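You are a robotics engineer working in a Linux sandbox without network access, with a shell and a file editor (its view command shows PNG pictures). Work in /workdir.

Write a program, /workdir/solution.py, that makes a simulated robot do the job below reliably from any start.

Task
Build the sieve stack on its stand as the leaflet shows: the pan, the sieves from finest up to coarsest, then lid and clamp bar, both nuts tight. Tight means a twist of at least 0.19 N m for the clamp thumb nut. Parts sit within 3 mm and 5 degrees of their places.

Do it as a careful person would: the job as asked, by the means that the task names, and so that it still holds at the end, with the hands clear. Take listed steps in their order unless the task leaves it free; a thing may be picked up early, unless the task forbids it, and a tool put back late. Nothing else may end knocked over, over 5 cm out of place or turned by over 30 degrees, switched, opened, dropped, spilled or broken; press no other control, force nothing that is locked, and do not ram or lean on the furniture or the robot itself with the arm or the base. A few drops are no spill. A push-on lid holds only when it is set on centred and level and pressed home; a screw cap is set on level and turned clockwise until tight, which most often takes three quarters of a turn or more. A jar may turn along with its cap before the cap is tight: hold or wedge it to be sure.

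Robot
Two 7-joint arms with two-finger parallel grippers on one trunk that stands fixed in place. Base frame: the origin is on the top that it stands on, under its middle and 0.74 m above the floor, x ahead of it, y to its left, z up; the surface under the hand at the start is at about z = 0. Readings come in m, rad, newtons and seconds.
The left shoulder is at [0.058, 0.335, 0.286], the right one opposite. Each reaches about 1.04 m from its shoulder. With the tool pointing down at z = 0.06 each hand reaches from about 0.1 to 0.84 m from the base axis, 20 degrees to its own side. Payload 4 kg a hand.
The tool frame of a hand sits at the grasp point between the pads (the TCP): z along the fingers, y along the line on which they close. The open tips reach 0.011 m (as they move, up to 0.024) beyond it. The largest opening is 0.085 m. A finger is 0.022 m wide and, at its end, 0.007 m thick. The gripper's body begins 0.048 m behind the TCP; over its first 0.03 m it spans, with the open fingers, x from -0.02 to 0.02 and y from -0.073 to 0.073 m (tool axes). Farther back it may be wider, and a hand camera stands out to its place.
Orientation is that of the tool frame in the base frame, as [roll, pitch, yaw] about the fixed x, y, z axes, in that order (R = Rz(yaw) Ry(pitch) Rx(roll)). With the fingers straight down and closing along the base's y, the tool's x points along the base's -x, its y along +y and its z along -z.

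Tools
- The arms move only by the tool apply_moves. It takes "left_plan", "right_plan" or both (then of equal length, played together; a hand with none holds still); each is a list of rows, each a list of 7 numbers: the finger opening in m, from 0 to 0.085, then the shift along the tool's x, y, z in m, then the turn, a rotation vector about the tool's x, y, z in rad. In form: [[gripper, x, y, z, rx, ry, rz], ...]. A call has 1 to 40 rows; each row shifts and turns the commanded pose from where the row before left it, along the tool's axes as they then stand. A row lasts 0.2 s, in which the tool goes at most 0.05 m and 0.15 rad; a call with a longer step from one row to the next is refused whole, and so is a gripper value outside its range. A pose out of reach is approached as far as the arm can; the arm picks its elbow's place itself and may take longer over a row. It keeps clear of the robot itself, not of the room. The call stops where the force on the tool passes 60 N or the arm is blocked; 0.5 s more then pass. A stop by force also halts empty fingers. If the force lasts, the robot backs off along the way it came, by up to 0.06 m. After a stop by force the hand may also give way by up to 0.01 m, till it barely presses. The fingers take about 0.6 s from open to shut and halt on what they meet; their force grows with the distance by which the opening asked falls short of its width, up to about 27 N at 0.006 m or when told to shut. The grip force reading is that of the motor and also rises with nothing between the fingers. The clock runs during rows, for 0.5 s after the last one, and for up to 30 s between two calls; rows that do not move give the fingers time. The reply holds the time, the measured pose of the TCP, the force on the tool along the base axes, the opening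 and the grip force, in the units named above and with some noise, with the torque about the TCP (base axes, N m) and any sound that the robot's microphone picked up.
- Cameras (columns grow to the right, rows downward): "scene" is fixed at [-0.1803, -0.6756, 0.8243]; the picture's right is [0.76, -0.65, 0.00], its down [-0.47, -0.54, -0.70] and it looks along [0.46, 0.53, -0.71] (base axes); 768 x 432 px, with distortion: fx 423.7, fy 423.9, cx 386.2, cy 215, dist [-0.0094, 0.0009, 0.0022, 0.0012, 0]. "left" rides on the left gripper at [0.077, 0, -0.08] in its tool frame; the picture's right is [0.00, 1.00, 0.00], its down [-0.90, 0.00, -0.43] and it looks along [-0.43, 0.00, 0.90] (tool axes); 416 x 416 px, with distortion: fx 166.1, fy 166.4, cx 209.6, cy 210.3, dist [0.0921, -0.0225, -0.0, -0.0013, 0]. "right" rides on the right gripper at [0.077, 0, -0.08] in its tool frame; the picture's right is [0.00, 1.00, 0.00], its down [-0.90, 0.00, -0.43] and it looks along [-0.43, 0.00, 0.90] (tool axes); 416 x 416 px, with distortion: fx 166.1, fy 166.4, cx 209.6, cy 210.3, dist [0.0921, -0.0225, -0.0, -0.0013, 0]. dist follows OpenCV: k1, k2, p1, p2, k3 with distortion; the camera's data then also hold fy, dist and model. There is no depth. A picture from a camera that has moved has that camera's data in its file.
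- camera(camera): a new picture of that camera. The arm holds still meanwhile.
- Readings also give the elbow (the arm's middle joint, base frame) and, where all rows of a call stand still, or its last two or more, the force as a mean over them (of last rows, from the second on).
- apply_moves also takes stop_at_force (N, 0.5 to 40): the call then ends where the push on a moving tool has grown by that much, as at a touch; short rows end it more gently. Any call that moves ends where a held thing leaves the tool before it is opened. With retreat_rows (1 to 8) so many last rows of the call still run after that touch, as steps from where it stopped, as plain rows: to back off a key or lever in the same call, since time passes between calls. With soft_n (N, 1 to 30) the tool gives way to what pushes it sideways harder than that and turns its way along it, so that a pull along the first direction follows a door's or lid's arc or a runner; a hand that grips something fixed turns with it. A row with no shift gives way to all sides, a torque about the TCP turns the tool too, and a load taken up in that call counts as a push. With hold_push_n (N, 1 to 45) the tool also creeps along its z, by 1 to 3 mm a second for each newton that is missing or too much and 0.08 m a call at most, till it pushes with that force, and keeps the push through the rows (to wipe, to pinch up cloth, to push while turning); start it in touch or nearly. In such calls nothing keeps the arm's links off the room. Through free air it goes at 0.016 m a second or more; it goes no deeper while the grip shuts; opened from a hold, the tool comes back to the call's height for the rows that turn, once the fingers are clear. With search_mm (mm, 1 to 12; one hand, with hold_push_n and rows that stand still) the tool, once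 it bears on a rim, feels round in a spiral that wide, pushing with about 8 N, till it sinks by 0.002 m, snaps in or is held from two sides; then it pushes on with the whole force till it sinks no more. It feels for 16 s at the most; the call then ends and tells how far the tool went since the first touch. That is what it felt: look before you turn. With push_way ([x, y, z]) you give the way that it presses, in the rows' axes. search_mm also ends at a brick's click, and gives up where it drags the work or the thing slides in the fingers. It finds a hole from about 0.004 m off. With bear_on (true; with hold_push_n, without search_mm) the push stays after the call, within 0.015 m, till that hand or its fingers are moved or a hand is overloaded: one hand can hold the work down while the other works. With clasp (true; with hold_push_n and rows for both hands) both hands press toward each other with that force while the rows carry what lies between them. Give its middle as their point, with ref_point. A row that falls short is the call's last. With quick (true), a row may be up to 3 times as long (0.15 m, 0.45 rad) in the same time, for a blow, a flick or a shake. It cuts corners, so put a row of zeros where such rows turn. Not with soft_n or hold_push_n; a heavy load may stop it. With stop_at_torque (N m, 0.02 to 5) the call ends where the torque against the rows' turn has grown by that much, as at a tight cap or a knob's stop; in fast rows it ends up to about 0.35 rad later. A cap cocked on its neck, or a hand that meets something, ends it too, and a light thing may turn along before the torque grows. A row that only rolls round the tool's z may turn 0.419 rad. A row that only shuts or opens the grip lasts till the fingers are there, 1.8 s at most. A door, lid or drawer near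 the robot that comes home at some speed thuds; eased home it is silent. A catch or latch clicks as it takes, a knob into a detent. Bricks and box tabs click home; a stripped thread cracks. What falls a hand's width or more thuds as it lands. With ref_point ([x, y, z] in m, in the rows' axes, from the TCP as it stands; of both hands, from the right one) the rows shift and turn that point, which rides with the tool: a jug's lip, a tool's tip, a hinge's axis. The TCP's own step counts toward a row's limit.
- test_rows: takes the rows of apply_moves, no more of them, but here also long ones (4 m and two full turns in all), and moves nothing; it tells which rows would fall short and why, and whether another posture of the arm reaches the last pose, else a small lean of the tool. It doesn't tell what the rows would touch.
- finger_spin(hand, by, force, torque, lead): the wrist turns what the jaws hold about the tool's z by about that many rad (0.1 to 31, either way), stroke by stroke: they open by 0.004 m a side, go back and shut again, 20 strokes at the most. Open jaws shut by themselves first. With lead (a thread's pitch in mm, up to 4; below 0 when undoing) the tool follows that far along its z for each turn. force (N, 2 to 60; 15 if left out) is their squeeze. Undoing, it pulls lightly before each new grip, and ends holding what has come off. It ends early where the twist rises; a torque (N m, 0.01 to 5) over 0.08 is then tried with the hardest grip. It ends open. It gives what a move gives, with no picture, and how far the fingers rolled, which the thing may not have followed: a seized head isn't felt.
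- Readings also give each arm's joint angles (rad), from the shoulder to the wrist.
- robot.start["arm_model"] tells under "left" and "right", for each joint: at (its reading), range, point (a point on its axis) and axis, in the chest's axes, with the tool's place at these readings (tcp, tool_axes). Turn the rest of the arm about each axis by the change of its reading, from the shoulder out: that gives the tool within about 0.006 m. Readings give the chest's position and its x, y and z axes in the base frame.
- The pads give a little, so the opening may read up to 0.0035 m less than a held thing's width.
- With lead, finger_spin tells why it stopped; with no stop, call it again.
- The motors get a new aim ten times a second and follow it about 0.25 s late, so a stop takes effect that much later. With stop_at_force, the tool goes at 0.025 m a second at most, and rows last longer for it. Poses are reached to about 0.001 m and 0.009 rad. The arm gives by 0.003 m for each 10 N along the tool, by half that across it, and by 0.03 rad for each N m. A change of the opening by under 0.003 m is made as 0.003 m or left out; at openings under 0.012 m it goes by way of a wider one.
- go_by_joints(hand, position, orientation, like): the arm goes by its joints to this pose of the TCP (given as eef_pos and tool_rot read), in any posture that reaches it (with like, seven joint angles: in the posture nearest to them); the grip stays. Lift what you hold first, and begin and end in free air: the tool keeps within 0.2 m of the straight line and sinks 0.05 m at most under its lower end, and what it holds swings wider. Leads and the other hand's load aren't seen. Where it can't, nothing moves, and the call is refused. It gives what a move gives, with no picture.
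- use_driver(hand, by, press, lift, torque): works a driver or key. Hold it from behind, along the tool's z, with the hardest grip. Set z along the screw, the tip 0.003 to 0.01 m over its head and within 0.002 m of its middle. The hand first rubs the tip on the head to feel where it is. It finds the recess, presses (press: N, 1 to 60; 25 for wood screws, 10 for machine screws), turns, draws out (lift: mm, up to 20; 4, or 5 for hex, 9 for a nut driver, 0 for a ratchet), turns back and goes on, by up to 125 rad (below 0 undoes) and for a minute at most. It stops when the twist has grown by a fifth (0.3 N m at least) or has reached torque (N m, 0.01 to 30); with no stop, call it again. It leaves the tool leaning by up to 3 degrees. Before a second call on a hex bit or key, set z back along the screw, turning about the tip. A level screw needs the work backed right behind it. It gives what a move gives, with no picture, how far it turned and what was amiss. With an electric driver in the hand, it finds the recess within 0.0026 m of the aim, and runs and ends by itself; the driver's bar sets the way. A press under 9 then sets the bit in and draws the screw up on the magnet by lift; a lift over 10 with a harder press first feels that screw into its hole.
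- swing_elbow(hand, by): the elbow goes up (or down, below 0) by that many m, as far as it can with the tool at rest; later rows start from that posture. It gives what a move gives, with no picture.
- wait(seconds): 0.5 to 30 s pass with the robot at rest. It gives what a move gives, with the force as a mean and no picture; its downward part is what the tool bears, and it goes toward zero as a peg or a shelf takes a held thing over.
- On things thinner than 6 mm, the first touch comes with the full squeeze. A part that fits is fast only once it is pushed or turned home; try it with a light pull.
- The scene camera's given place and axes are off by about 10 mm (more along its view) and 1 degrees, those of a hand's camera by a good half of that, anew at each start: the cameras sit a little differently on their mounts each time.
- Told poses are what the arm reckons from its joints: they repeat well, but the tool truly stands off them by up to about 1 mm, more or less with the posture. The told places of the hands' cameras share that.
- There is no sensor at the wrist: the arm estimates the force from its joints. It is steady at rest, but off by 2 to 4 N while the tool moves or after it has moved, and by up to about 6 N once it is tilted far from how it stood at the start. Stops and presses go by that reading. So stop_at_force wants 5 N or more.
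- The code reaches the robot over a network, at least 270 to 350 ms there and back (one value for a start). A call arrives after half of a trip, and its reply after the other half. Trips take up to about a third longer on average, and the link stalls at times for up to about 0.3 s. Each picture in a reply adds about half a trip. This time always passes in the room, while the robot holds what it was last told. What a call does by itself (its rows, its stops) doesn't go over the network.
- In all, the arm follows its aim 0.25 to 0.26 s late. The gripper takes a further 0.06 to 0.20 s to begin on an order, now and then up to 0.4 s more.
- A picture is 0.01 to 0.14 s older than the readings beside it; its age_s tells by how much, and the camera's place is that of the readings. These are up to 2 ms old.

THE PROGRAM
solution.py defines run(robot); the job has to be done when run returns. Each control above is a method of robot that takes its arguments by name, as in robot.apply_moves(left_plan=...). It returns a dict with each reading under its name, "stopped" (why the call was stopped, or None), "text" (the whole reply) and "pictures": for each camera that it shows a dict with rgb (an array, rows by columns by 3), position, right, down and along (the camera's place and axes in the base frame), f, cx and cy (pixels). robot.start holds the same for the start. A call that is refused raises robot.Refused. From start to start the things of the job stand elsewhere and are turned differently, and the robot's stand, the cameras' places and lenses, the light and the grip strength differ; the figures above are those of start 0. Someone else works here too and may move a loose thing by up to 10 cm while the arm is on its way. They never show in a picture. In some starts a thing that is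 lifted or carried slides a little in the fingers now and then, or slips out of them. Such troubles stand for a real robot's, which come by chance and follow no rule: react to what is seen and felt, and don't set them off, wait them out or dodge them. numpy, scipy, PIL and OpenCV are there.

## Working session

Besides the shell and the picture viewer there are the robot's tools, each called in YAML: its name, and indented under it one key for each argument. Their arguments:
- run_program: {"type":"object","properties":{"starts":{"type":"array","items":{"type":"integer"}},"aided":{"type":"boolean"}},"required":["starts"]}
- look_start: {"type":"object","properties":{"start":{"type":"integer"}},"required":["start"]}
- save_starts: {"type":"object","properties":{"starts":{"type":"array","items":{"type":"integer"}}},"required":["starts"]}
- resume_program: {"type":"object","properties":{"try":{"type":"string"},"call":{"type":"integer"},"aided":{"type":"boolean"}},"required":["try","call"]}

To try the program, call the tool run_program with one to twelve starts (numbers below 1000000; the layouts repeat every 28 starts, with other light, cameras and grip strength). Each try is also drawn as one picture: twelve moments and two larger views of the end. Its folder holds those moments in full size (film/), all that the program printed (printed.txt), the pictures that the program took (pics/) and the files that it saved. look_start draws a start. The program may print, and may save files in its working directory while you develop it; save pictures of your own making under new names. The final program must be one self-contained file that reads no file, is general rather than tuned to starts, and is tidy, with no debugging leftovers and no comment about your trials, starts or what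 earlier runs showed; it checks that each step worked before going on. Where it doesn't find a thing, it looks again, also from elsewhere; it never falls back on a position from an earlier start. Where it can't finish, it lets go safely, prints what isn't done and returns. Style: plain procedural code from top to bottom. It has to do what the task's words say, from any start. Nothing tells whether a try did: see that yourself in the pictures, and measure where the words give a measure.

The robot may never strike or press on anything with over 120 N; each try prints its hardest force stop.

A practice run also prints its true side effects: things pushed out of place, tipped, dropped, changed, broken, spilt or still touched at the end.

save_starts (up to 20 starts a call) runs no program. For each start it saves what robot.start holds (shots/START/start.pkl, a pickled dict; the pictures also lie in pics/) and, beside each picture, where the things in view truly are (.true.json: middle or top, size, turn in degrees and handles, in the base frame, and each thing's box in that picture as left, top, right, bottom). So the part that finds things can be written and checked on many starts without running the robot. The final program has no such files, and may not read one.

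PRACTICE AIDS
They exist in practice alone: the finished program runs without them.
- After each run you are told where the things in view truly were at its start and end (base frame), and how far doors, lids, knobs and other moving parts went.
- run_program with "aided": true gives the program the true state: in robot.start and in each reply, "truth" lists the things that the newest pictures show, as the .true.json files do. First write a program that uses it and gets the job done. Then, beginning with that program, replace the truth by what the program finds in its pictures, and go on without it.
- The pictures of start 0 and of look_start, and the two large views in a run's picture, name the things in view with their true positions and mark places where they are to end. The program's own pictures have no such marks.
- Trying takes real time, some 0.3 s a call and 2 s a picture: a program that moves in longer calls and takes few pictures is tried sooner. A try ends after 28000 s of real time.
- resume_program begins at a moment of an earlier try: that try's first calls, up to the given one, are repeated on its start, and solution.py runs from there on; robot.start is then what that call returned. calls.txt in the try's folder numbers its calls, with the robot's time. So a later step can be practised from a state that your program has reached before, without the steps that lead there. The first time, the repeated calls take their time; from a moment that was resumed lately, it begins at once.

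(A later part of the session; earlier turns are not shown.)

```bash
cd /workdir && cat dev/p3_find.py
```

```text
# ------------------------------------------------------------------ fitting outlines to a picture

def circle(radius, height, count=48, at=0.0, faces=0):
    """Edge points as rows: place, direction, and the way that they must face the camera to be seen (or zeros)."""
    out = turn(2, np.arange(count) * 2 * np.pi / count)[..., 0]
    return np.hstack([radius * out + [at, 0, height], np.cross(UP, out), faces * out])


def rectangle(half_x, half_y, height):
    corners = np.array([[1, 1, 1], [-1, 1, 1], [-1, -1, 1], [1, -1, 1]]) * [half_x, half_y, height]
    sides = [np.linspace(a, b, int(norm(b - a) / 0.006) + 2)[1:-1] for a, b in zip(corners, np.roll(corners, 1, 0))]
    return np.vstack([np.hstack([side, np.gradient(side, axis=0) / 0.006, 0 * side]) for side in sides])


def at_both_rods(radius, height, count):
    return np.vstack([circle(radius, height, count, at) for at in (ROD_SPAN, -ROD_SPAN)])


# Per kind: the edges that place it exactly, and further ones that only help to tell it from a near miss.
EDGES = {
    "ring": (np.vstack([circle(RING_OUT, RING_TOP, 72), circle(RING_IN, RING_TOP, 72)]),
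             np.vstack([circle(RING_IN, 0.007, 72, faces=-1), circle(RING_OUT, 0.006, 72, faces=1)])),
    "lid": (circle(RING_OUT, LID_TOP, 96), circle(0.011, 0.032, 24)),
    "nut": (np.vstack([circle(NUT_OUT, 0.015, 36), circle(0.012, NUT_TOP, 24), circle(0.0047, NUT_TOP, 36)]),
            circle(NUT_OUT, 0.003, 24, faces=1)),
    "bar": (np.vstack([rectangle(0.104, 0.018, BAR_TOP), at_both_rods(0.0046, BAR_TOP, 16),
                       circle(0.012, BAR_TOP, 20)]), np.zeros((0, 9))),
    "stand": (np.vstack([circle(SEAT_OUT, SEAT_TOP, 60), circle(SEAT_IN, SEAT_TOP, 60),
                         rectangle(0.105, 0.07, PLATE_TOP)]), at_both_rods(0.008, 0.02, 12)),
    "rod": (circle(0.0037, ROD_TOP, 32), np.zeros((0, 9)))}


def edge_field(rgb, blur=0.6):
    """The colour gradient as a vector at twice its angle, and its square."""
    smooth = cv2.GaussianBlur(rgb, (0, 0), blur)
    dx, dy = (cv2.Scharr(smooth, cv2.CV_32F, *order) / 32 for order in ((1, 0), (0, 1)))
    xx, xy, yy = (np.einsum("ijk,ijk->ij", a, b) for a, b in ((dx, dx), (dx, dy), (dy, dy)))
    return np.stack([xx - yy, 2 * xy], -1), (xx + yy)[..., None]


def edge_layer(view, blur):
    """Edges at double size to score a fit on: widened and alike in weight with a blur, sharp without."""
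    if "edges" not in view:
        field, square = edge_field(cv2.resize(view["rgb"], None, fx=2, fy=2, interpolation=cv2.INTER_CUBIC), 1.0)
        field *= cv2.resize(np.sign(view["range"]), None, fx=2, fy=2)[..., None]
        view["edges"] = {0: 0.2 * field / (square + 4) ** 0.7, 1: field / (square + 12)}
        state["edged"].append(view)
        if len(state["edged"]) > 2:  # saves memory
            del state["edged"].pop(0)["edges"]
    if blur not in view["edges"]:
        view["edges"][blur] = cv2.GaussianBlur(view["edges"][1], (0, 0), blur)
    return view["edges"][blur]


def edges_in_view(view, edges, pos, axes):
    """For the edge points that face the camera: their arms from pos, pixels, normals' angles, and which show."""
    camera = camera_pose(view)
    arms, along, faces = (edges[:, k:k + 3] @ axes.T for k in (0, 3, 6))
    keep = np.einsum("ij,ij->i", faces, camera[0] - pos - arms) >= 0
    arms, along = arms[keep], along[keep]
    pixels = project(view, pos + arms, camera)
    tangent = project(view, pos + arms + 1e-4 * along, camera) - pixels
    seen = sample(view["range"], pixels, cv2.INTER_NEAREST) > norm(pos + arms - camera[0])
    return arms, pixels, np.arctan2(tangent[:, 0], -tangent[:, 1]), seen


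def edge_score(view, blur, pixels, angle, seen):
    """Mean strength of the picture's edges along each set of pixels."""
    wanted = (np.c_[np.cos(2 * angle), np.sin(2 * angle)] * seen[:, None] / max(seen.sum(), 1)).astype(np.float32)
    return sample(edge_layer(view, blur), 2 * pixels + 0.5).reshape(-1, wanted.size) @ wanted.ravel()


def match_at(view, kind, pos, axes):
    """How well a kind's edges match the picture's (up to 1), and the share of them that is in view."""
    _, pixels, angle, seen = edges_in_view(view, EDGES[kind][0], pos, axes)
    return float(edge_score(view, 1, pixels, angle, seen)[0]) * (seen.mean() > 0.15), seen.mean()


def fit_together(views, kind, pos, axes, play):
    """Shifts and turns a kind's edges onto those of pictures. Each row of play is a likely shift and turn (base axes).

    Returns the place, the axes, and at the least how well the edges match and what share of them is in view."""
    play = np.array(play, float)
    total = np.zeros(len(play))
    for scale, blur in ((16, 5), (8, 2.5), (4, 1.5), (2, 1), (1, 0), (0.5, 0), (0.25, 0), (0.1, 0)):
        edges, stiffness, sights = np.vstack(EDGES[kind]) if blur else EDGES[kind][0], np.eye(len(play)), []
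        for view in views:
            arms, pixels, angle, seen = edges_in_view(view, edges, pos, axes)
            if seen.mean() >= 0.15:
                motions = play[:, None, :3] + np.cross(play[:, None, 3:], arms)
                shifts = 100 * (project(view, pos + arms + 0.01 * motions) - pixels)
                across = (shifts[..., 0] * np.cos(angle) + shifts[..., 1] * np.sin(angle))[:, seen] / (0.6 * scale)
                stiffness += across @ across.T / seen.sum() / len(views)
                sights.append((view, pixels, shifts, angle, seen))
        if not sights:
            break
        spread = np.linalg.cholesky(np.linalg.inv(stiffness))
        trials = rng.normal(size=((400 if blur else 80) * len(play), len(play))) @ spread.T
        trials[0] = 0
        scores = [edge_score(view, blur, pixels + np.tensordot(trials, shifts, 1), angle, seen)
                  for view, pixels, shifts, angle, seen in sights]
        step = trials[np.argmax(np.mean(scores, 0) - 0.003 * norm(total + trials) ** 2)]
        total += step
        pos, axes = pos + step @ play[:, :3], Rotation.from_rotvec(step @ play[:, 3:]).as_matrix() @ axes
    return pos, axes, *np.min([match_at(view, kind, pos, axes) for view in views], 0)


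def fit(view, kind, pos, axes, play):
    return fit_together([view], kind, pos, axes, play)


ASKEW = np.diag([0.004, 0.004, 0.004, 0.06, 0.06, 0.02])  # the play of a part that may lie tilted
LEANING = np.diag([0.008, 0.008, 0.006, 0.12, 0.12, 0.12])  # and that of one whose pose is only guessed


def level_play(shift, yaw=0.0, height=0.0):
    """The play of a part that stays level."""
    rows = np.diag([shift, shift, height, 0, 0, yaw])
    return rows[rows.any(1)]


# ------------------------------------------------------------------ finding the parts

ROUND = RINGS + ["lid", "stand"]
# The colour ratios of each sieve's wall, from grey.
WALL_TONE = {"purple": (-0.19, 0.3), "yellow": (-0.09, -0.48), "blue": (0.24, 0.31), "orange": (-0.36, -0.35),
             "green": (0.37, -0.27), "red": (-0.55, -0.03)}
KERNEL_X, KERNEL_Y = np.meshgrid(*[np.arange(-48, 49) * CELL] * 2)


def kind_of(name):
    return "ring" if name in RINGS else "nut" if name in NUTS else name


def peaks(score, least, spacing):
    """The cells where score is above least and the highest around."""
    found = np.argwhere((score >= cv2.dilate(score, np.ones((spacing, spacing)))) & (score > least))
    return [tuple(cell) for i, cell in enumerate(found) if not (norm(found[:i] - cell) < spacing / 2).any()]


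def mean_under(layer, shape, factor=1):
    return cv2.filter2D(layer, -1, (factor * shape / shape.sum()).astype(np.float32), borderType=cv2.BORDER_CONSTANT)


def guesses(view, table):
    """Kind, rough place and yaw of whatever looks like a part in the picture."""
    near = abs(GRID - view["place"][:2]) < 0.6
    places = GRID[near[:, 0, 1]][:, near[0, :, 0]]
    pixels = project(view, level_points(places, 0.016))
    rgb, clear, bare = sample(view["rgb"], pixels), sample(view["open"], pixels), sample(table, pixels)
    radius, twice = np.hypot(KERNEL_X, KERNEL_Y), 2 * np.arctan2(KERNEL_Y, KERNEL_X)

    field, square = edge_field(np.log(rgb + 30))
    field *= cv2.erode(clear, np.ones((3, 3)))[..., None] / (square + 0.0006)
    band = np.exp(-0.5 * ((radius - RING_OUT) / 0.0022) ** 2)
    score = mean_under(field[..., 0], band, np.cos(twice)) + mean_under(field[..., 1], band, np.sin(twice))
    found = [("ring", places[cell], 0.0) for cell in peaks(score, 0.42, 48)]

    score = mean_under(clear - bare, radius < 0.012) + mean_under(bare, abs(radius - 0.027) < 0.004)
    found += [("nut", places[cell], 0.0) for cell in peaks(score, 1.5, 16)]

    light = ((clear - bare) * (tones(rgb)[..., 2] > view["table_tone"][2] - 0.2))[::2, ::2]
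    yaws, scores = np.arange(24) * np.pi / 24, []
    for yaw in yaws:
        along, across = (abs(KERNEL_X * np.cos(a) + KERNEL_Y * np.sin(a))[::2, ::2] for a in (yaw, yaw + np.pi / 2))
        outside = np.maximum(along - 0.104, across - 0.018)
        scores.append(mean_under(light, outside < -0.003) - mean_under(light, abs(outside - 0.011) < 0.005))
    best = np.argmax(scores, 0)
    return found + [("bar", places[::2, ::2][cell], yaws[best[cell]]) for cell in peaks(np.max(scores, 0), 0.62, 40)]


def share(view, layer, points):
    """Mean of a layer over those of the points that are in view."""
    pixels = project(view, points)
    clear = sample(view["open"], pixels)
    return float((sample(layer, pixels) * clear).sum() / max(clear.sum(), 1))


def round_misfits(view, table, pos):
    """How little the circle of a ring at pos looks like each of the round parts."""
    tone = tones(view["rgb"]) - view["table_tone"] + [0.17, 0, 0]
    wall = np.vstack([circle(0.0515, RING_TOP), circle(RING_IN, 0.021, faces=-1), circle(RING_OUT, 0.021, faces=1)])
    way = view["place"] - pos - wall[:, :3]
    facing = np.einsum("ij,ij->i", wall[:, 6:], way) >= 0.15 * norm(way) * norm(wall[:, 6:])
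    pixels = project(view, pos + wall[facing, :3])
    wall = sample(tone, pixels)[sample(view["open"], pixels) > 0.5]
    colour = np.median(wall[:, :2], 0)
    inside = np.stack(np.meshgrid(*[np.arange(-0.03, 0.0301, 0.0015)] * 2), -1)
    pixels = project(view, pos + level_points(inside, 0.012))
    light, clear = sample(tone, pixels)[..., 2], sample(view["open"], pixels) > 0.99
    if clear.mean() < 0.3:
        return np.ones(len(ROUND))
    floor = np.median(light[clear])
    light[~clear] = floor
    smooth, weight = (cv2.GaussianBlur(layer * clear, (0, 0), 2)[clear] for layer in (light, 1.0))
    grain = abs(light[clear] - smooth / weight)
    dark = np.clip((min(floor, 0) - np.percentile(wall[:, 2], 25) - 0.2) / 0.25, 0, 1)
    knob = np.clip((floor - np.percentile(light[norm(inside) < 0.016], 15) - 0.2) / 0.5, 0, 1)
    mesh = np.clip(np.log(np.median(grain) / 0.004 + 1e-6) / 1.3, 0, 1)
    plate = np.clip((0.6 - share(view, table, pos + circle(0.068, 0.012)[:, :3])) / 0.25, 0, 1)
    grey = norm(colour) / 0.2
    misfits = {"black": grey + 1 - dark + knob, "white": grey + dark + knob + 1 - mesh,
               "pan": grey + dark + knob + mesh, "lid": grey + 1 - knob, "stand": grey + knob + 2 - 3 * plate}
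    for name, usual in WALL_TONE.items():
        usual = np.array(usual)
        misfits[name] = norm(colour - usual * np.clip(colour @ usual / (usual @ usual), 0.6, 2)) / 0.2
    return np.minimum([misfits[name] + plate for name in ROUND], 2)


def sightings(view):
    """The parts that a picture shows on the table."""
    table, found = table_pixels(view), []
    for kind, place, yaw in guesses(view, table):
        play = level_play(0.012, 0.1 * (kind == "bar"))
        pos, axes, match, seen = fit(view, kind, np.r_[place, 0.0], turn(2, yaw), play)
        distance = norm(pos - view["place"])
        if match < 0.55 or seen < 0.6 or distance > 0.75:
            continue
        if kind == "nut":
            within, around = (share(view, table, pos + circle(radius, NUT_TOP)[:, :3]) for radius in (0.009, 0.02))
            if around - within < 0.5:
                continue
        misfits = np.zeros(1)
        if kind == "ring":
            misfits = round_misfits(view, table, pos)
            best = ROUND[np.argmin(misfits)]
            if best in ("lid", "stand"):
                height = LID_TOP if best == "lid" else SEAT_TOP
                pos = pos + (pos - view["place"]) * [1, 1, 0] * (RING_TOP - height) / (view["place"][2] - RING_TOP)
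                yaws = np.arange(12) * np.pi / 12 if best == "stand" else [0]
                play = level_play(0.004, 0.1 * (best == "stand"))
                pos, axes, match, _ = max((fit(view, best, pos, turn(2, yaw), play) for yaw in yaws),
                                          key=lambda result: result[2])
        found.append(dict(kind=kind, pos=pos, yaw=yaw_of(axes), misfits=misfits,
                          weight=(match * seen * view["place"][2] / distance) ** 2 / distance ** 2))
    return found


def identify(found):
    """Gives the parts that still lie about their places from sightings. Returns the names that were seen."""
    groups = []
    for sighting in sorted(found, key=lambda one: -one["weight"]):
        if state["placed"] and norm((sighting["pos"] - things["stand"]["pos"])[:2]) < 0.07:
            continue
        same = [group for group in groups if group[0]["kind"] == sighting["kind"]
                and norm(group[0]["pos"] - sighting["pos"]) < (0.025 if sighting["kind"] == "nut" else 0.06)]
        (same[0] if same else groups).append(sighting if same else [sighting])
    names = ORDER[len(state["placed"]):] + ["stand"] * (not state["placed"])
    cost = np.full((len(names), len(groups) + len(names)), 1.5)
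    for i, name in enumerate(names):
        for j, group in enumerate(groups):
            weights = np.array([one["weight"] for one in group])
            if group[0]["kind"] != ("ring" if name in ROUND else kind_of(name)):
                cost[i, j] = 9
                continue
            misfits = [one["misfits"][ROUND.index(name)] if name in ROUND else 0.5 for one in group]
            away = norm(things[name]["pos"] - group[0]["pos"]) if name in things else 0.05
            cost[i, j] = np.average(misfits, weights=weights ** 2) + 0.5 / (weights.sum() + 0.3) + 2 * min(away, 0.1)
            if name in NUTS and name in things and away > 0.03:
                cost[i, j] = 9
    seen = []
    for i, j in zip(*linear_sum_assignment(cost)):
        if j < len(groups):
            best = groups[j][0]
            close = [one for one in groups[j] if norm(one["pos"] - best["pos"]) < 0.012]
            pos = np.average([one["pos"] for one in close], 0, [one["weight"] ** 2 for one in close])
            things[names[i]] = dict(kind=kind_of(names[i]), pos=pos, yaw=best["yaw"])
            seen.append(names[i])
    return seen


def look_out(wanted, least=1):
    """Takes a picture from where most of the wanted places show; None if that is fewer than least."""
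    count, hand, joints = best_outlook(level_points(GRID[::12, ::12][wanted[::12, ::12]], 0))
    if count < least:
        return None
    travel(hand, joints)
    view = take_picture(hand)
    add_to_map(view)
    return view


def survey():
    """Looks over the whole table until it is mapped and every part is found. Returns the pictures."""
    views = [make_view(hand, state["robot"].start["pictures"][hand]) for hand in HANDS]
    for view in views:
        add_to_map(view)
    found = sightings(views[0]) + sightings(views[1])
    update_map()
    for hand in HANDS:
        rise(hand, max(0.01, 0.34 - tool_pose(hand)[0][2]))
    for count in range(30):
        things.clear()
        complete = len(identify(found)) == len(ORDER) + 1
        update_map()
        if complete and count > 11:
            break
        view = look_out((state["looks"] < 2 + count // 8) & (state["to_table"] < 0.08), 50 if complete else 1)
        if view:
            views.append(view)
            found += sightings(view)
        elif complete:
            break
    else:
        raise RuntimeError("couldn't find: " + ", ".join(name for name in ORDER + ["stand"] if name not in things))
    return views


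def postures_over(hand, point, height, yaws, lean=0.0, sight=(0.03, 0)):
    """Free postures with the TCP at height, in which the camera sees point in the direction sight (tool x, y)."""
    yaw, swivel = (choice.ravel() for choice in np.meshgrid(yaws, [0, 0.3, -0.3]))
    rot = pointing_down(yaw, lean)
    to_tool, tool_axes = state["mount"][hand]
    camera, way = rot @ (-to_tool @ tool_axes), rot @ [*sight, 1]
    pos = point - camera - way * (point[2] - height - camera[:, 2:]) / way[:, 2:]
    joints = inverse(hand, pos, rot, swivel)
    return joints[clearance(hand, joints, tool_shape(hand)) > 0.017]


def nearest(options, joints, weights=JOINT_COST):
    return options[np.argmin(norm((options - joints) * weights))]


def mount_from(views, middle):
    """The correction of a camera's mount that makes its pictures of one ring agree, and what is left over (px)."""
    hand = views[0]["hand"]
    for shift, height in ((0.012, 0.008), (0.003, 0.002)):
        marks = []
        for view in views:
            pos, _, match, _ = fit(view, "ring", middle, LEVEL, level_play(shift, height=height))
            if match < 0.5:
                return np.inf
            top = pos[None] + RING_TOP * UP
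            marks.append(np.r_[project(view, top)[0], 50 * np.log(norm(top[0] - camera_pose(view)[0]))])

        def misses(unknown):
            top, rows = np.r_[unknown[6:], RING_TOP][None], []
            for view, mark in zip(views, marks):
                pose = camera_pose(view, unknown[:6])
                rows.append(np.r_[project(view, top, pose)[0], 50 * np.log(norm(top[0] - pose[0]))] - mark)
            return np.r_[np.ravel(rows * np.array([1, 1, 0.3])), 30 * unknown[:3], 12 * unknown[3:6]]

        result = least_squares(misses, np.r_[state["correction"][hand], middle[:2]], x_scale=0.01)
        state["correction"][hand], middle = result.x[:6], np.r_[result.x[6:], 0]
    return abs(result.fun[:-6]).max()


def calibrate(hand):
    """Measures how the hand's camera truly sits, from pictures of one ring with the wrist turned all round."""
    stations = [(0.3, (0, 0.6), -2.2), (0.1, (0, 0), -2.2), (0.1, (-0.35, 0.5), -1.1), (0.1, (0, 0), 0),
                (0.1, (-0.35, -0.5), 1.1), (0.1, (0, 0), 2.2), (0.3, (0, -0.6), 2.2)]
    park(HANDS[hand == "left"])
    set_fingers(hand, OPENING["ring"])
    if reading(hand, "joint angles")[6] > 0:
        stations.reverse()
    tried = []
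    for _ in range(4):
        plans = []
        for name in set(RINGS) - set(tried):
            middle = things[name]["pos"] + RING_TOP * UP
            options = [postures_over(hand, middle, height, ALL_ROUND, 0, sight) for height, sight, _ in stations]
            if all(len(choice) for choice in options):
                wanted = [[0, 0, 0, 0, 0, 0, wrist] for _, _, wrist in stations]
                route = np.array([nearest(*pair, [0, 0, 1, 0, 1, 0, 1]) for pair in zip(options, wanted)])
                plans.append((abs(route - wanted)[:, [2, 4, 6]].sum() + 3 * (name in ("pan", "green", "black"))
                              + 2 * norm(middle - things["stand"]["pos"]), name, route))
        if not plans:
            break
        _, name, route = min(plans, key=lambda plan: plan[0])
        tried.append(name)
        views = []
        for joints in route:
            travel(hand, joints)
            views.append(take_picture(hand))
        if mount_from(views, things[name]["pos"]) < 0.8:
            return
        state["correction"][hand] = np.zeros(6)
        identify(sightings(views[-1]))
        stations.reverse()
    raise RuntimeError(f"couldn't calibrate the {hand} camera")


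def brass_pixels(view, scale=1):
    """1 where the picture, enlarged by scale, has the colour of the nuts or of glare on them."""
    rgb = cv2.resize(view["rgb"], None, fx=scale, fy=scale)
    tone = tones(rgb) - state["table_tone"][view["hand"]]
    glare = (rgb[..., 0] > 225) & (rgb[..., 0] > rgb[..., 2] - 8)
    return ((tone[..., 0] + tone[..., 1] < -0.35) | glare).astype(np.uint8)


def spot_nut(view, name):
    """Notes a lost nut, however it lies, at a brass patch with bare table round it. Returns whether one shows."""
    points, radius = level_points(GRID, 0.012), np.hypot(KERNEL_X, KERNEL_Y)
    pixels = project(view, points)
    brass = sample(brass_pixels(view) * view["open"], pixels)
    within = mean_under(brass, radius < 0.008)
    around = mean_under(sample(table_pixels(view), pixels) - 2 * brass, abs(radius - 0.025) < 0.004)
    score = within * around * (within > 0.6) * (state["to_table"] < 0) * (norm(points - view["place"]) < 0.7)
    for other in set(NUTS) & set(things):
        middle = things[other]["pos"] + 0.008 * UP
        score *= norm(pixels - project(view, middle)) > 0.022 * view["lens"][0, 0] / norm(middle - view["place"])
    if score.max() > 0.45:
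        things[name] = dict(kind="nut", pos=np.r_[GRID.reshape(-1, 2)[score.argmax()], 0.0], yaw=0.0)
    return name in things


def find_again(name, around):
    """Looks for a part that isn't where it was: close by first, then ever farther off."""
    things.pop(name, None)
    for hand in HANDS:
        park(hand)
    for count, reach in enumerate([0.13, 0.2, 0.2, 0.3, 0.3, 0.45, 0.45] + [2] * 12):
        if count in (0, 7):
            state["looks"][:] = 0
        near = (norm(GRID - around[:2].astype(np.float32)) < reach) & (state["to_table"] < 0)
        view = look_out(near & (state["looks"] < 2)) or look_out(near)
        if view and (spot_nut(view, name) if name in NUTS else name in identify(sightings(view))):
            return
    raise RuntimeError(f"couldn't find the {name} again")
```

```bash
cd /workdir && cat dev/drop1.py dev/aid.py; for s in 30 31; do echo == $s; grep -E "DROPPED|find_resting|RAISED|find_again" runs/028_start$s/log.txt | cut -c1-220 | tail -22; done
```

```text
# ---- test wrapper: lets parts fall on their neighbours
_pu=pick_up;DONE=set();drng=np.random.default_rng()
def pick_up(name,way):
    _pu(name,way)
    if name in DONE or name in NUTS or sys._getframe(1).f_code.co_name!='install': return
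    DONE.add(name)
    if drng.random()<.25: return
    held=state['held'];hand=held['hand']
    for _ in range(60):
        target=drng.choice([n for n in things if n not in state['placed'] and n not in NUTS]+['stand']*2)
        spot=things[target]['pos']+turn(2,drng.uniform(0,7))@[drng.uniform(.015,.13 if target=='stand' else .1),0,0]
        under=support(spot[:2]+circle(.104 if name=='bar' else .055,0)[:,:2]).max();spot[2]=under+drng.uniform(.02,.09)
        if min(norm((r-spot)[:2]) for r in rod_places())<(.11 if name=='bar' else .06): spot[2]=.245
        if map_value(state['to_table'],spot)>-.12 or map_value(state['to_tall'],spot)<.1 or norm(spot[:2]-[-.03,0])<.2: continue
        pairs=pair_up([held],[w for w in approaches(hand,name,spot,ALL_ROUND,max(.02,.264-spot[2]) if target=='stand' else .02,[name]) if w['roomy']])
        if pairs: break
    else: return log('NO DROP',name)
    put=pairs[0][1];carry(put);move(hand,*level_pose(put,spot))
    set_fingers(hand,OPENING[held['kind']]);rise(hand,.04);take_picture(hand)
    log('DROPPED',name,'on',target,spot,[(t['name'][-5:],t['centre'],t['tilt']) for t in TR[0] if (t['tilt']>2 or t['centre'][2]>.02) and norm((t['centre']-spot)[:2])<.25 and t['name'][-5:] not in('aflet','stand') and norm((t['centre']-things['stand']['pos'])[:2])>.004])
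    set_fingers(hand,0.0);check_hold(hand)
def clamp(): pass
_in=install
def install(name):
    if name in NUTS: raise ValueError('test ends before the nuts')
    _in(name)


# ---- development wrapper
import pickle,time,sys,traceback,zlib
np.set_printoptions(precision=4,suppress=True,linewidth=170)
LOGF=open('log.txt','w',buffering=1)
def log(*a):
    __builtins__['print'](f"{state['reading']['t']:7.1f} #{NC[0]}",*a,file=LOGF) if isinstance(__builtins__,dict) else __builtins__.print(f"{state['reading']['t']:7.1f} #{NC[0]}",*a,file=LOGF)
_print=print
def print(*a): log('PRINT',*a);_print(*[str(x)[:150] for x in a])
KNOWN=('hardest press','stops so far','t:','left_','right_','chest','left joints','right joints')
NC=[0];NP=[0];TR=[None]
_command=command
def command(control,**a):
    s=_command(control,**a);r=state['reading'];NC[0]+=1
    tx=[l for l in r['text'].split('\n') if not l.startswith(KNOWN) and l!=s]
    if control=='finger_spin': log('   spin',a,{k:v for k,v in r.items() if not k.startswith(('left','right','chest','text','truth','pictures'))},reading(a['hand'],'eef_pos'),reading(a['hand'],'moment'))
    if s and 'as much as was asked' in s and not tx: log('   touch')
    elif s or tx: log('   ',control,'STOP',s,tx)
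    return s
VF=open('views.pkl','wb')
def take_picture(hand):
    r=state['robot'].camera(camera=hand);NC[0]+=1;NP[0]+=1;TR[0]=r.get('truth')
    p=dict(r['pictures'][hand]);p['rgb']=cv2.imencode('.png',p['rgb'])[1]
    pickle.dump((NC[0],hand,{k:v for k,v in state['reading'].items() if k not in('pictures','arm_model','truth','text')},p,r.get('truth'),state['correction'][hand],state['held'],things,state['placed']),VF);VF.flush()
    return make_view(hand,r['pictures'][hand])
def true_near(kind,c):
    key={'ring':('sieve','pan'),'rod':('stand',)}.get(kind,(kind,))
    T=[t for t in TR[0] or [] if t['name'].split()[-1] in key]
    return min(T,key=lambda t:norm(np.array(t['centre'])-c)) if T else None
_fit=fit
def fit(view,kind,pos,axes,play):
    o=_fit(view,kind,pos,axes,play);who=sys._getframe(1).f_code.co_name
    if who not in('sightings','<genexpr>','<listcomp>','mount_from','search_stand','follow_grip','fallen_fits','how_it_lies'):
        c=o[0]+o[1][:,2]*{'ring':.0135,'lid':.016,'nut':.008,'bar':.006}.get(kind,.117);t=true_near(kind,c);e=''
        if t:
            tc=np.array(t['centre'])
            if kind=='rod':
                u=turn(2,np.radians(t['yaw']))[:,0]*ROD_SPAN;tc=min(tc+u,tc-u,key=lambda p:norm(p-c))
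            e=f"err {((c-tc)*1000).round(1)} tilt {t['tilt']}"
        R=view['tool'][1] if who=='fit_in_hand' else np.eye(3)
        log(f"   fit {who} {kind} d {((o[0]-pos)@R*1000).round(1)} r {(Rotation.from_matrix(o[1]@axes.T).as_rotvec()@R).round(3)} m {o[2]:.2f} seen {o[3]:.2f} {e}")
    return o
def _wrap(name,show):
    f=globals()[name]
    def g(*a,**k):
        t0=time.process_time()
        try: o=f(*a,**k)
        except RuntimeError as e: log(name,'RAISED',e);raise
        log(name,show(o,*a,**k),f"cpu {time.process_time()-t0:.1f}");return o
    globals()[name]=g
def _things(*a):
    T=state['robot'].start.get('truth') or [];TR[0]=T;out=[]
    for n,th in things.items():
        t=true_near(th['kind'],th['pos']);out.append(f"{n} {th['pos'][:2].round(3)}"+(f" e{1000*norm(np.array(t['centre'][:2])-th['pos'][:2]):.0f}" if t else ''))
    return '; '.join(out)
def _map(*a):
    im=np.dstack([state['bare']*120+(state['to_table']<0)*60,np.minimum(state['looks'],3)*60,(state['to_tall']<0)*255]).astype(np.uint8)
    cv2.imwrite('map.png',im[::-1]);pickle.dump(({k:(v.astype(np.float16) if k.startswith('to_') else v) for k,v in state.items() if k not in('robot','reading','looks','edged')},things),open('map.pkl','wb'));return _things()
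_wrap('survey',lambda o:f"{len(o)} views");_wrap('get_bearings',_map)
_wrap('mount_from',lambda o,v,m:f"{o:.2f} {state['correction'][v[0]['hand']]}")
_wrap('pick_up',lambda o,n,w:f"{n} {w['hand']} hold {w['hold']} lean {w['lean']} w {state['held']['width']} off {state['held']['offset']} q {w['joints'].round(2)}")
_wrap('lower',lambda o,w,p,*a,**k:f"{o} at {held_place()} - aim {((held_place()-p)*1000).round(1)} F {reading(w['hand'],'ft_force')}")
_wrap('line_up',lambda o,w,p:f"{((held_place()-p)*1000).round(2)} {Rotation.from_matrix(tool_pose(w['hand'])[1]@level_pose(w,p)[1].T).as_rotvec().round(4)} F {reading(w['hand'],'ft_force')}")
_cg=follow_grip
def follow_grip(v):
    h=state['held'];a,b=h['offset'],h['axes'];pos,R=v['tool'];m0=match_at(v,h['kind'],pos+R@a,R@b)[0];o=_cg(v)
    c=pos+R@(h['offset']+h['axes'][:,2]*{'ring':.013,'lid':.016,'nut':.008,'bar':.006}[h['kind']]);t=true_near(h['kind'],c)
    e=f"err {((c-t['centre'])*1000).round(1)} tilt {t['tilt']}" if t else ''
    if h['offset'] is not a: log('SLID',h['name'],((h['offset']-a)*1000).round(1),Rotation.from_matrix(h['axes']@b.T).as_rotvec().round(3),f"m {m0:.2f} {match_at(v,h['kind'],pos+R@h['offset'],R@h['axes'])[0]:.2f}",e)
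    else: log(f'   grip m {m0:.2f}',e)
    return o
_wrap('install',lambda o,n:f"DONE {n}");_wrap('hand_over',lambda o,n,*a:f"{n} {things[n]['pos']}");_wrap('find_again',lambda o,n,a:f"{n} {things[n]['pos']}")
_wrap('measure_stand',lambda o,w:f"{w['hand']} {things['stand']['pos']} {things['stand']['yaw']:.4f}");_wrap('lies_on_stack',lambda o,n:f'{n} {o}');_wrap('search_stand',lambda *a:'');_wrap('grow_route',lambda o,*a:len(o));_wrap('put_back',lambda o:'');_wrap('centre_lid',lambda o,w:f"{((things['lid']['pos']-seat_of('lid'))*1000).round(2)}")
_wrap('screw_down',lambda o,n,tighten:f"{n} {o} {things[n]['pos']}")
_run=run
def run(robot):
    pickle.dump({k:v for k,v in robot.start.items()},open('start.pkl','wb'))
    try: _run(robot)
    except Exception: log(traceback.format_exc());raise
def _tb(name):
    f=globals()[name]
    def g(*a,**k):
        try: return f(*a,**k)
        except RuntimeError: raise
        except Exception: log(traceback.format_exc());raise
    globals()[name]=g
for _n in('get_bearings','stack_up','clamp','free_hands'): _tb(_n)
_wrap('how_it_lies',lambda o,n:f"{n} {o} true {[(t['centre'],t['tilt']) for t in TR[0] or [] if 'nut' in t['name']]}");_wrap('plan_roll',lambda o,*a:[(w['hand'],round(w['yaw'],2),w['lean'],w.get('spot'),w['roomy']) for w in o]);_wrap('set_upright',lambda *a:'')
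def _fr(o,n,poses):
    if not o: return f"{n} False"
    th=things[n];c=th['pos']+th.get('tilt',LEVEL)[:,2]*OUTLINE[th['kind']][3]/2;t=true_near(th['kind'],c)
    return f"{n} {th['pos']} tilt {np.degrees(np.arccos(th.get('tilt',LEVEL)[2,2])):.0f} true {t and ((c-t['centre'])*1000).round()} {t and t['tilt']}"
_wrap('find_resting',_fr)
== 30
 1032.0 #519 pick_up RAISED the fingers met something over the black
 1032.0 #519 install RAISED the fingers met something over the black
 1052.1 #529 find_again black [ 0.3159 -0.1274  0.    ] cpu 1.6
 1078.4 #541 find_resting black False cpu 1.6
 1078.4 #541 hand_over RAISED no way to bring the black to the stand
 1078.4 #541 install RAISED no way to bring the black to the stand
 1100.6 #548 find_again black [ 0.3137 -0.1273  0.    ] cpu 1.7
 1129.3 #560 find_resting black [ 0.3173 -0.1253  0.    ] tilt 0 true [ 3.  3. -8.] 172 cpu 1.6
 1165.1 #577 pick_up RAISED the fingers met something over the black
 1165.1 #577 install RAISED the fingers met something over the black
 1179.9 #585 find_again black [ 0.3151 -0.1266  0.    ] cpu 0.8
 1204.8 #597 find_resting black [ 0.3166 -0.126   0.    ] tilt 0 true [ 4.  1. -8.] 172 cpu 1.8
 1242.5 #615 pick_up RAISED the fingers met something over the black
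 1242.5 #615 install RAISED the fingers met something over the black
 1260.5 #625 find_again black [ 0.3141 -0.1272  0.    ] cpu 1.8
 1282.9 #635 find_resting black False cpu 2.0
 1282.9 #635 hand_over RAISED no way to bring the black to the stand
 1282.9 #635 install RAISED no way to bring the black to the stand
 1297.6 #640 find_again black [ 0.3136 -0.1272  0.    ] cpu 0.9
 1320.9 #651 find_resting black [ 0.319  -0.1261  0.006 ] tilt 12 true [ 3. -0. -2.] 172 cpu 1.9
 1340.9 #660 pick_up RAISED the fingers met something over the black
 1340.9 #660 install RAISED the fingers met something over the black
== 31
 1218.8 #630 install RAISED the fingers met something over the white
 1229.0 #636 find_again white [0.5781 0.131  0.    ] cpu 1.0
 1252.7 #649 pick_up RAISED the fingers met something over the white
 1252.7 #649 install RAISED the fingers met something over the white
 1263.3 #656 find_again white [0.5775 0.1389 0.    ] cpu 1.2
 1285.6 #669 pick_up RAISED the fingers met something over the white
 1285.6 #669 install RAISED the fingers met something over the white
 1296.7 #675 find_again white [0.5796 0.1289 0.    ] cpu 0.7
 1319.8 #689 pick_up RAISED the fingers met something over the white
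 1319.8 #689 install RAISED the fingers met something over the white
 1328.9 #695 find_again white [0.5807 0.1315 0.    ] cpu 0.9
 1349.7 #708 pick_up RAISED the fingers met something over the white
 1349.7 #708 install RAISED the fingers met something over the white
 1361.8 #714 find_again white [0.5778 0.1339 0.    ] cpu 0.8
 1384.9 #728 pick_up RAISED the fingers met something over the white
 1384.9 #728 install RAISED the fingers met something over the white
 1394.4 #734 find_again white [0.5747 0.1295 0.    ] cpu 0.6
 1417.9 #748 pick_up RAISED the fingers met something over the white
 1417.9 #748 install RAISED the fingers met something over the white
 1427.0 #754 find_again white [0.5835 0.1318 0.    ] cpu 0.8
 1449.5 #768 pick_up RAISED the fingers met something over the white
 1449.5 #768 install RAISED the fingers met something over the white
```

```bash
cd /workdir && for s in 30 31 35 37 49 55; do echo == $s; grep -E "DROPPED|NO DROP" runs/028_start$s/log.txt | cut -c1-260 | tail -8; done
```

```text
== 30
  545.3 #274 DROPPED orange on bar [ 0.2735 -0.0406  0.0601] [('sieve', [0.271, -0.043, 0.026], 0)]
  678.4 #352 DROPPED black on stand [ 0.3866 -0.1007  0.245 ] [('sieve', [0.313, -0.128, 0.021], 172)]
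== 31
  295.8 #112 DROPPED pan on orange [ 0.2377 -0.1753  0.0538] [('r pan', [0.253, -0.184, 0.023], 12)]
  432.7 #186 DROPPED purple on stand [ 0.4535 -0.0833  0.0631] [('sieve', [0.478, -0.082, 0.029], 21)]
  751.6 #357 DROPPED orange on black [0.3486 0.2932 0.0636] [('sieve', [0.35, 0.302, 0.038], 15)]
  993.2 #504 DROPPED green on bar [ 0.2184 -0.0481  0.0839] [('sieve', [0.21, -0.044, 0.021], 9)]
 1116.6 #575 DROPPED white on stand [0.4116 0.0729 0.245 ] [('sieve', [0.579, 0.129, 0.014], 180)]
== 35
  320.5 #161 DROPPED purple on stand [0.3152 0.034  0.245 ] [('sieve', [0.377, -0.121, 0.02], 173)]
== 37
  269.9 #116 DROPPED pan on orange [ 0.2187 -0.0757  0.1038] [('r pan', [0.217, -0.045, 0.031], 23)]
  426.0 #200 DROPPED purple on stand [ 0.4277 -0.0155  0.0684] [('sieve', [0.429, -0.014, 0.055], 0)]
  584.4 #282 DROPPED yellow on white [0.3942 0.2302 0.0947] [('sieve', [0.379, 0.28, 0.028], 18)]
  725.2 #362 DROPPED blue on stand [0.3642 0.0442 0.245 ] [('sieve', [0.394, -0.007, 0.092], 17)]
  833.7 #431 DROPPED orange on stand [ 0.3287 -0.021   0.1839] [('sieve', [0.319, -0.029, 0.062], 76)]
== 49
  258.0 #111 DROPPED pan on blue [0.1979 0.2875 0.102 ] [('r pan', [0.213, 0.269, 0.041], 0)]
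  460.2 #227 DROPPED yellow on stand [0.4948 0.0411 0.0868] [('sieve', [0.484, 0.029, 0.071], 10)]
  628.9 #334 DROPPED orange on bar [0.3621 0.0159 0.245 ] [('sieve', [0.482, 0.029, 0.088], 0), ('sieve', [0.436, -0.083, 0.022], 11)]
  772.0 #420 DROPPED black on bar [0.3031 0.0738 0.0811] [('sieve', [0.314, 0.075, 0.026], 0)]
  976.4 #528 DROPPED green on lid [0.2338 0.4635 0.0689] [('sieve', [0.226, 0.43, 0.019], 7)]
 1277.7 #715 DROPPED bar on stand [0.559  0.0649 0.245 ] [('p bar', [0.548, 0.014, 0.033], 115)]
== 55
  316.8 #127 DROPPED pan on white [0.2406 0.0039 0.0579] [('r pan', [0.241, -0.003, 0.033], 10)]
  746.5 #328 DROPPED purple on red [0.4963 0.0396 0.0805] [('sieve', [0.476, 0.015, 0.037], 12)]
  906.1 #412 DROPPED yellow on stand [0.4297 0.0232 0.245 ] [('sieve', [0.545, 0.1, 0.029], 162)]
```

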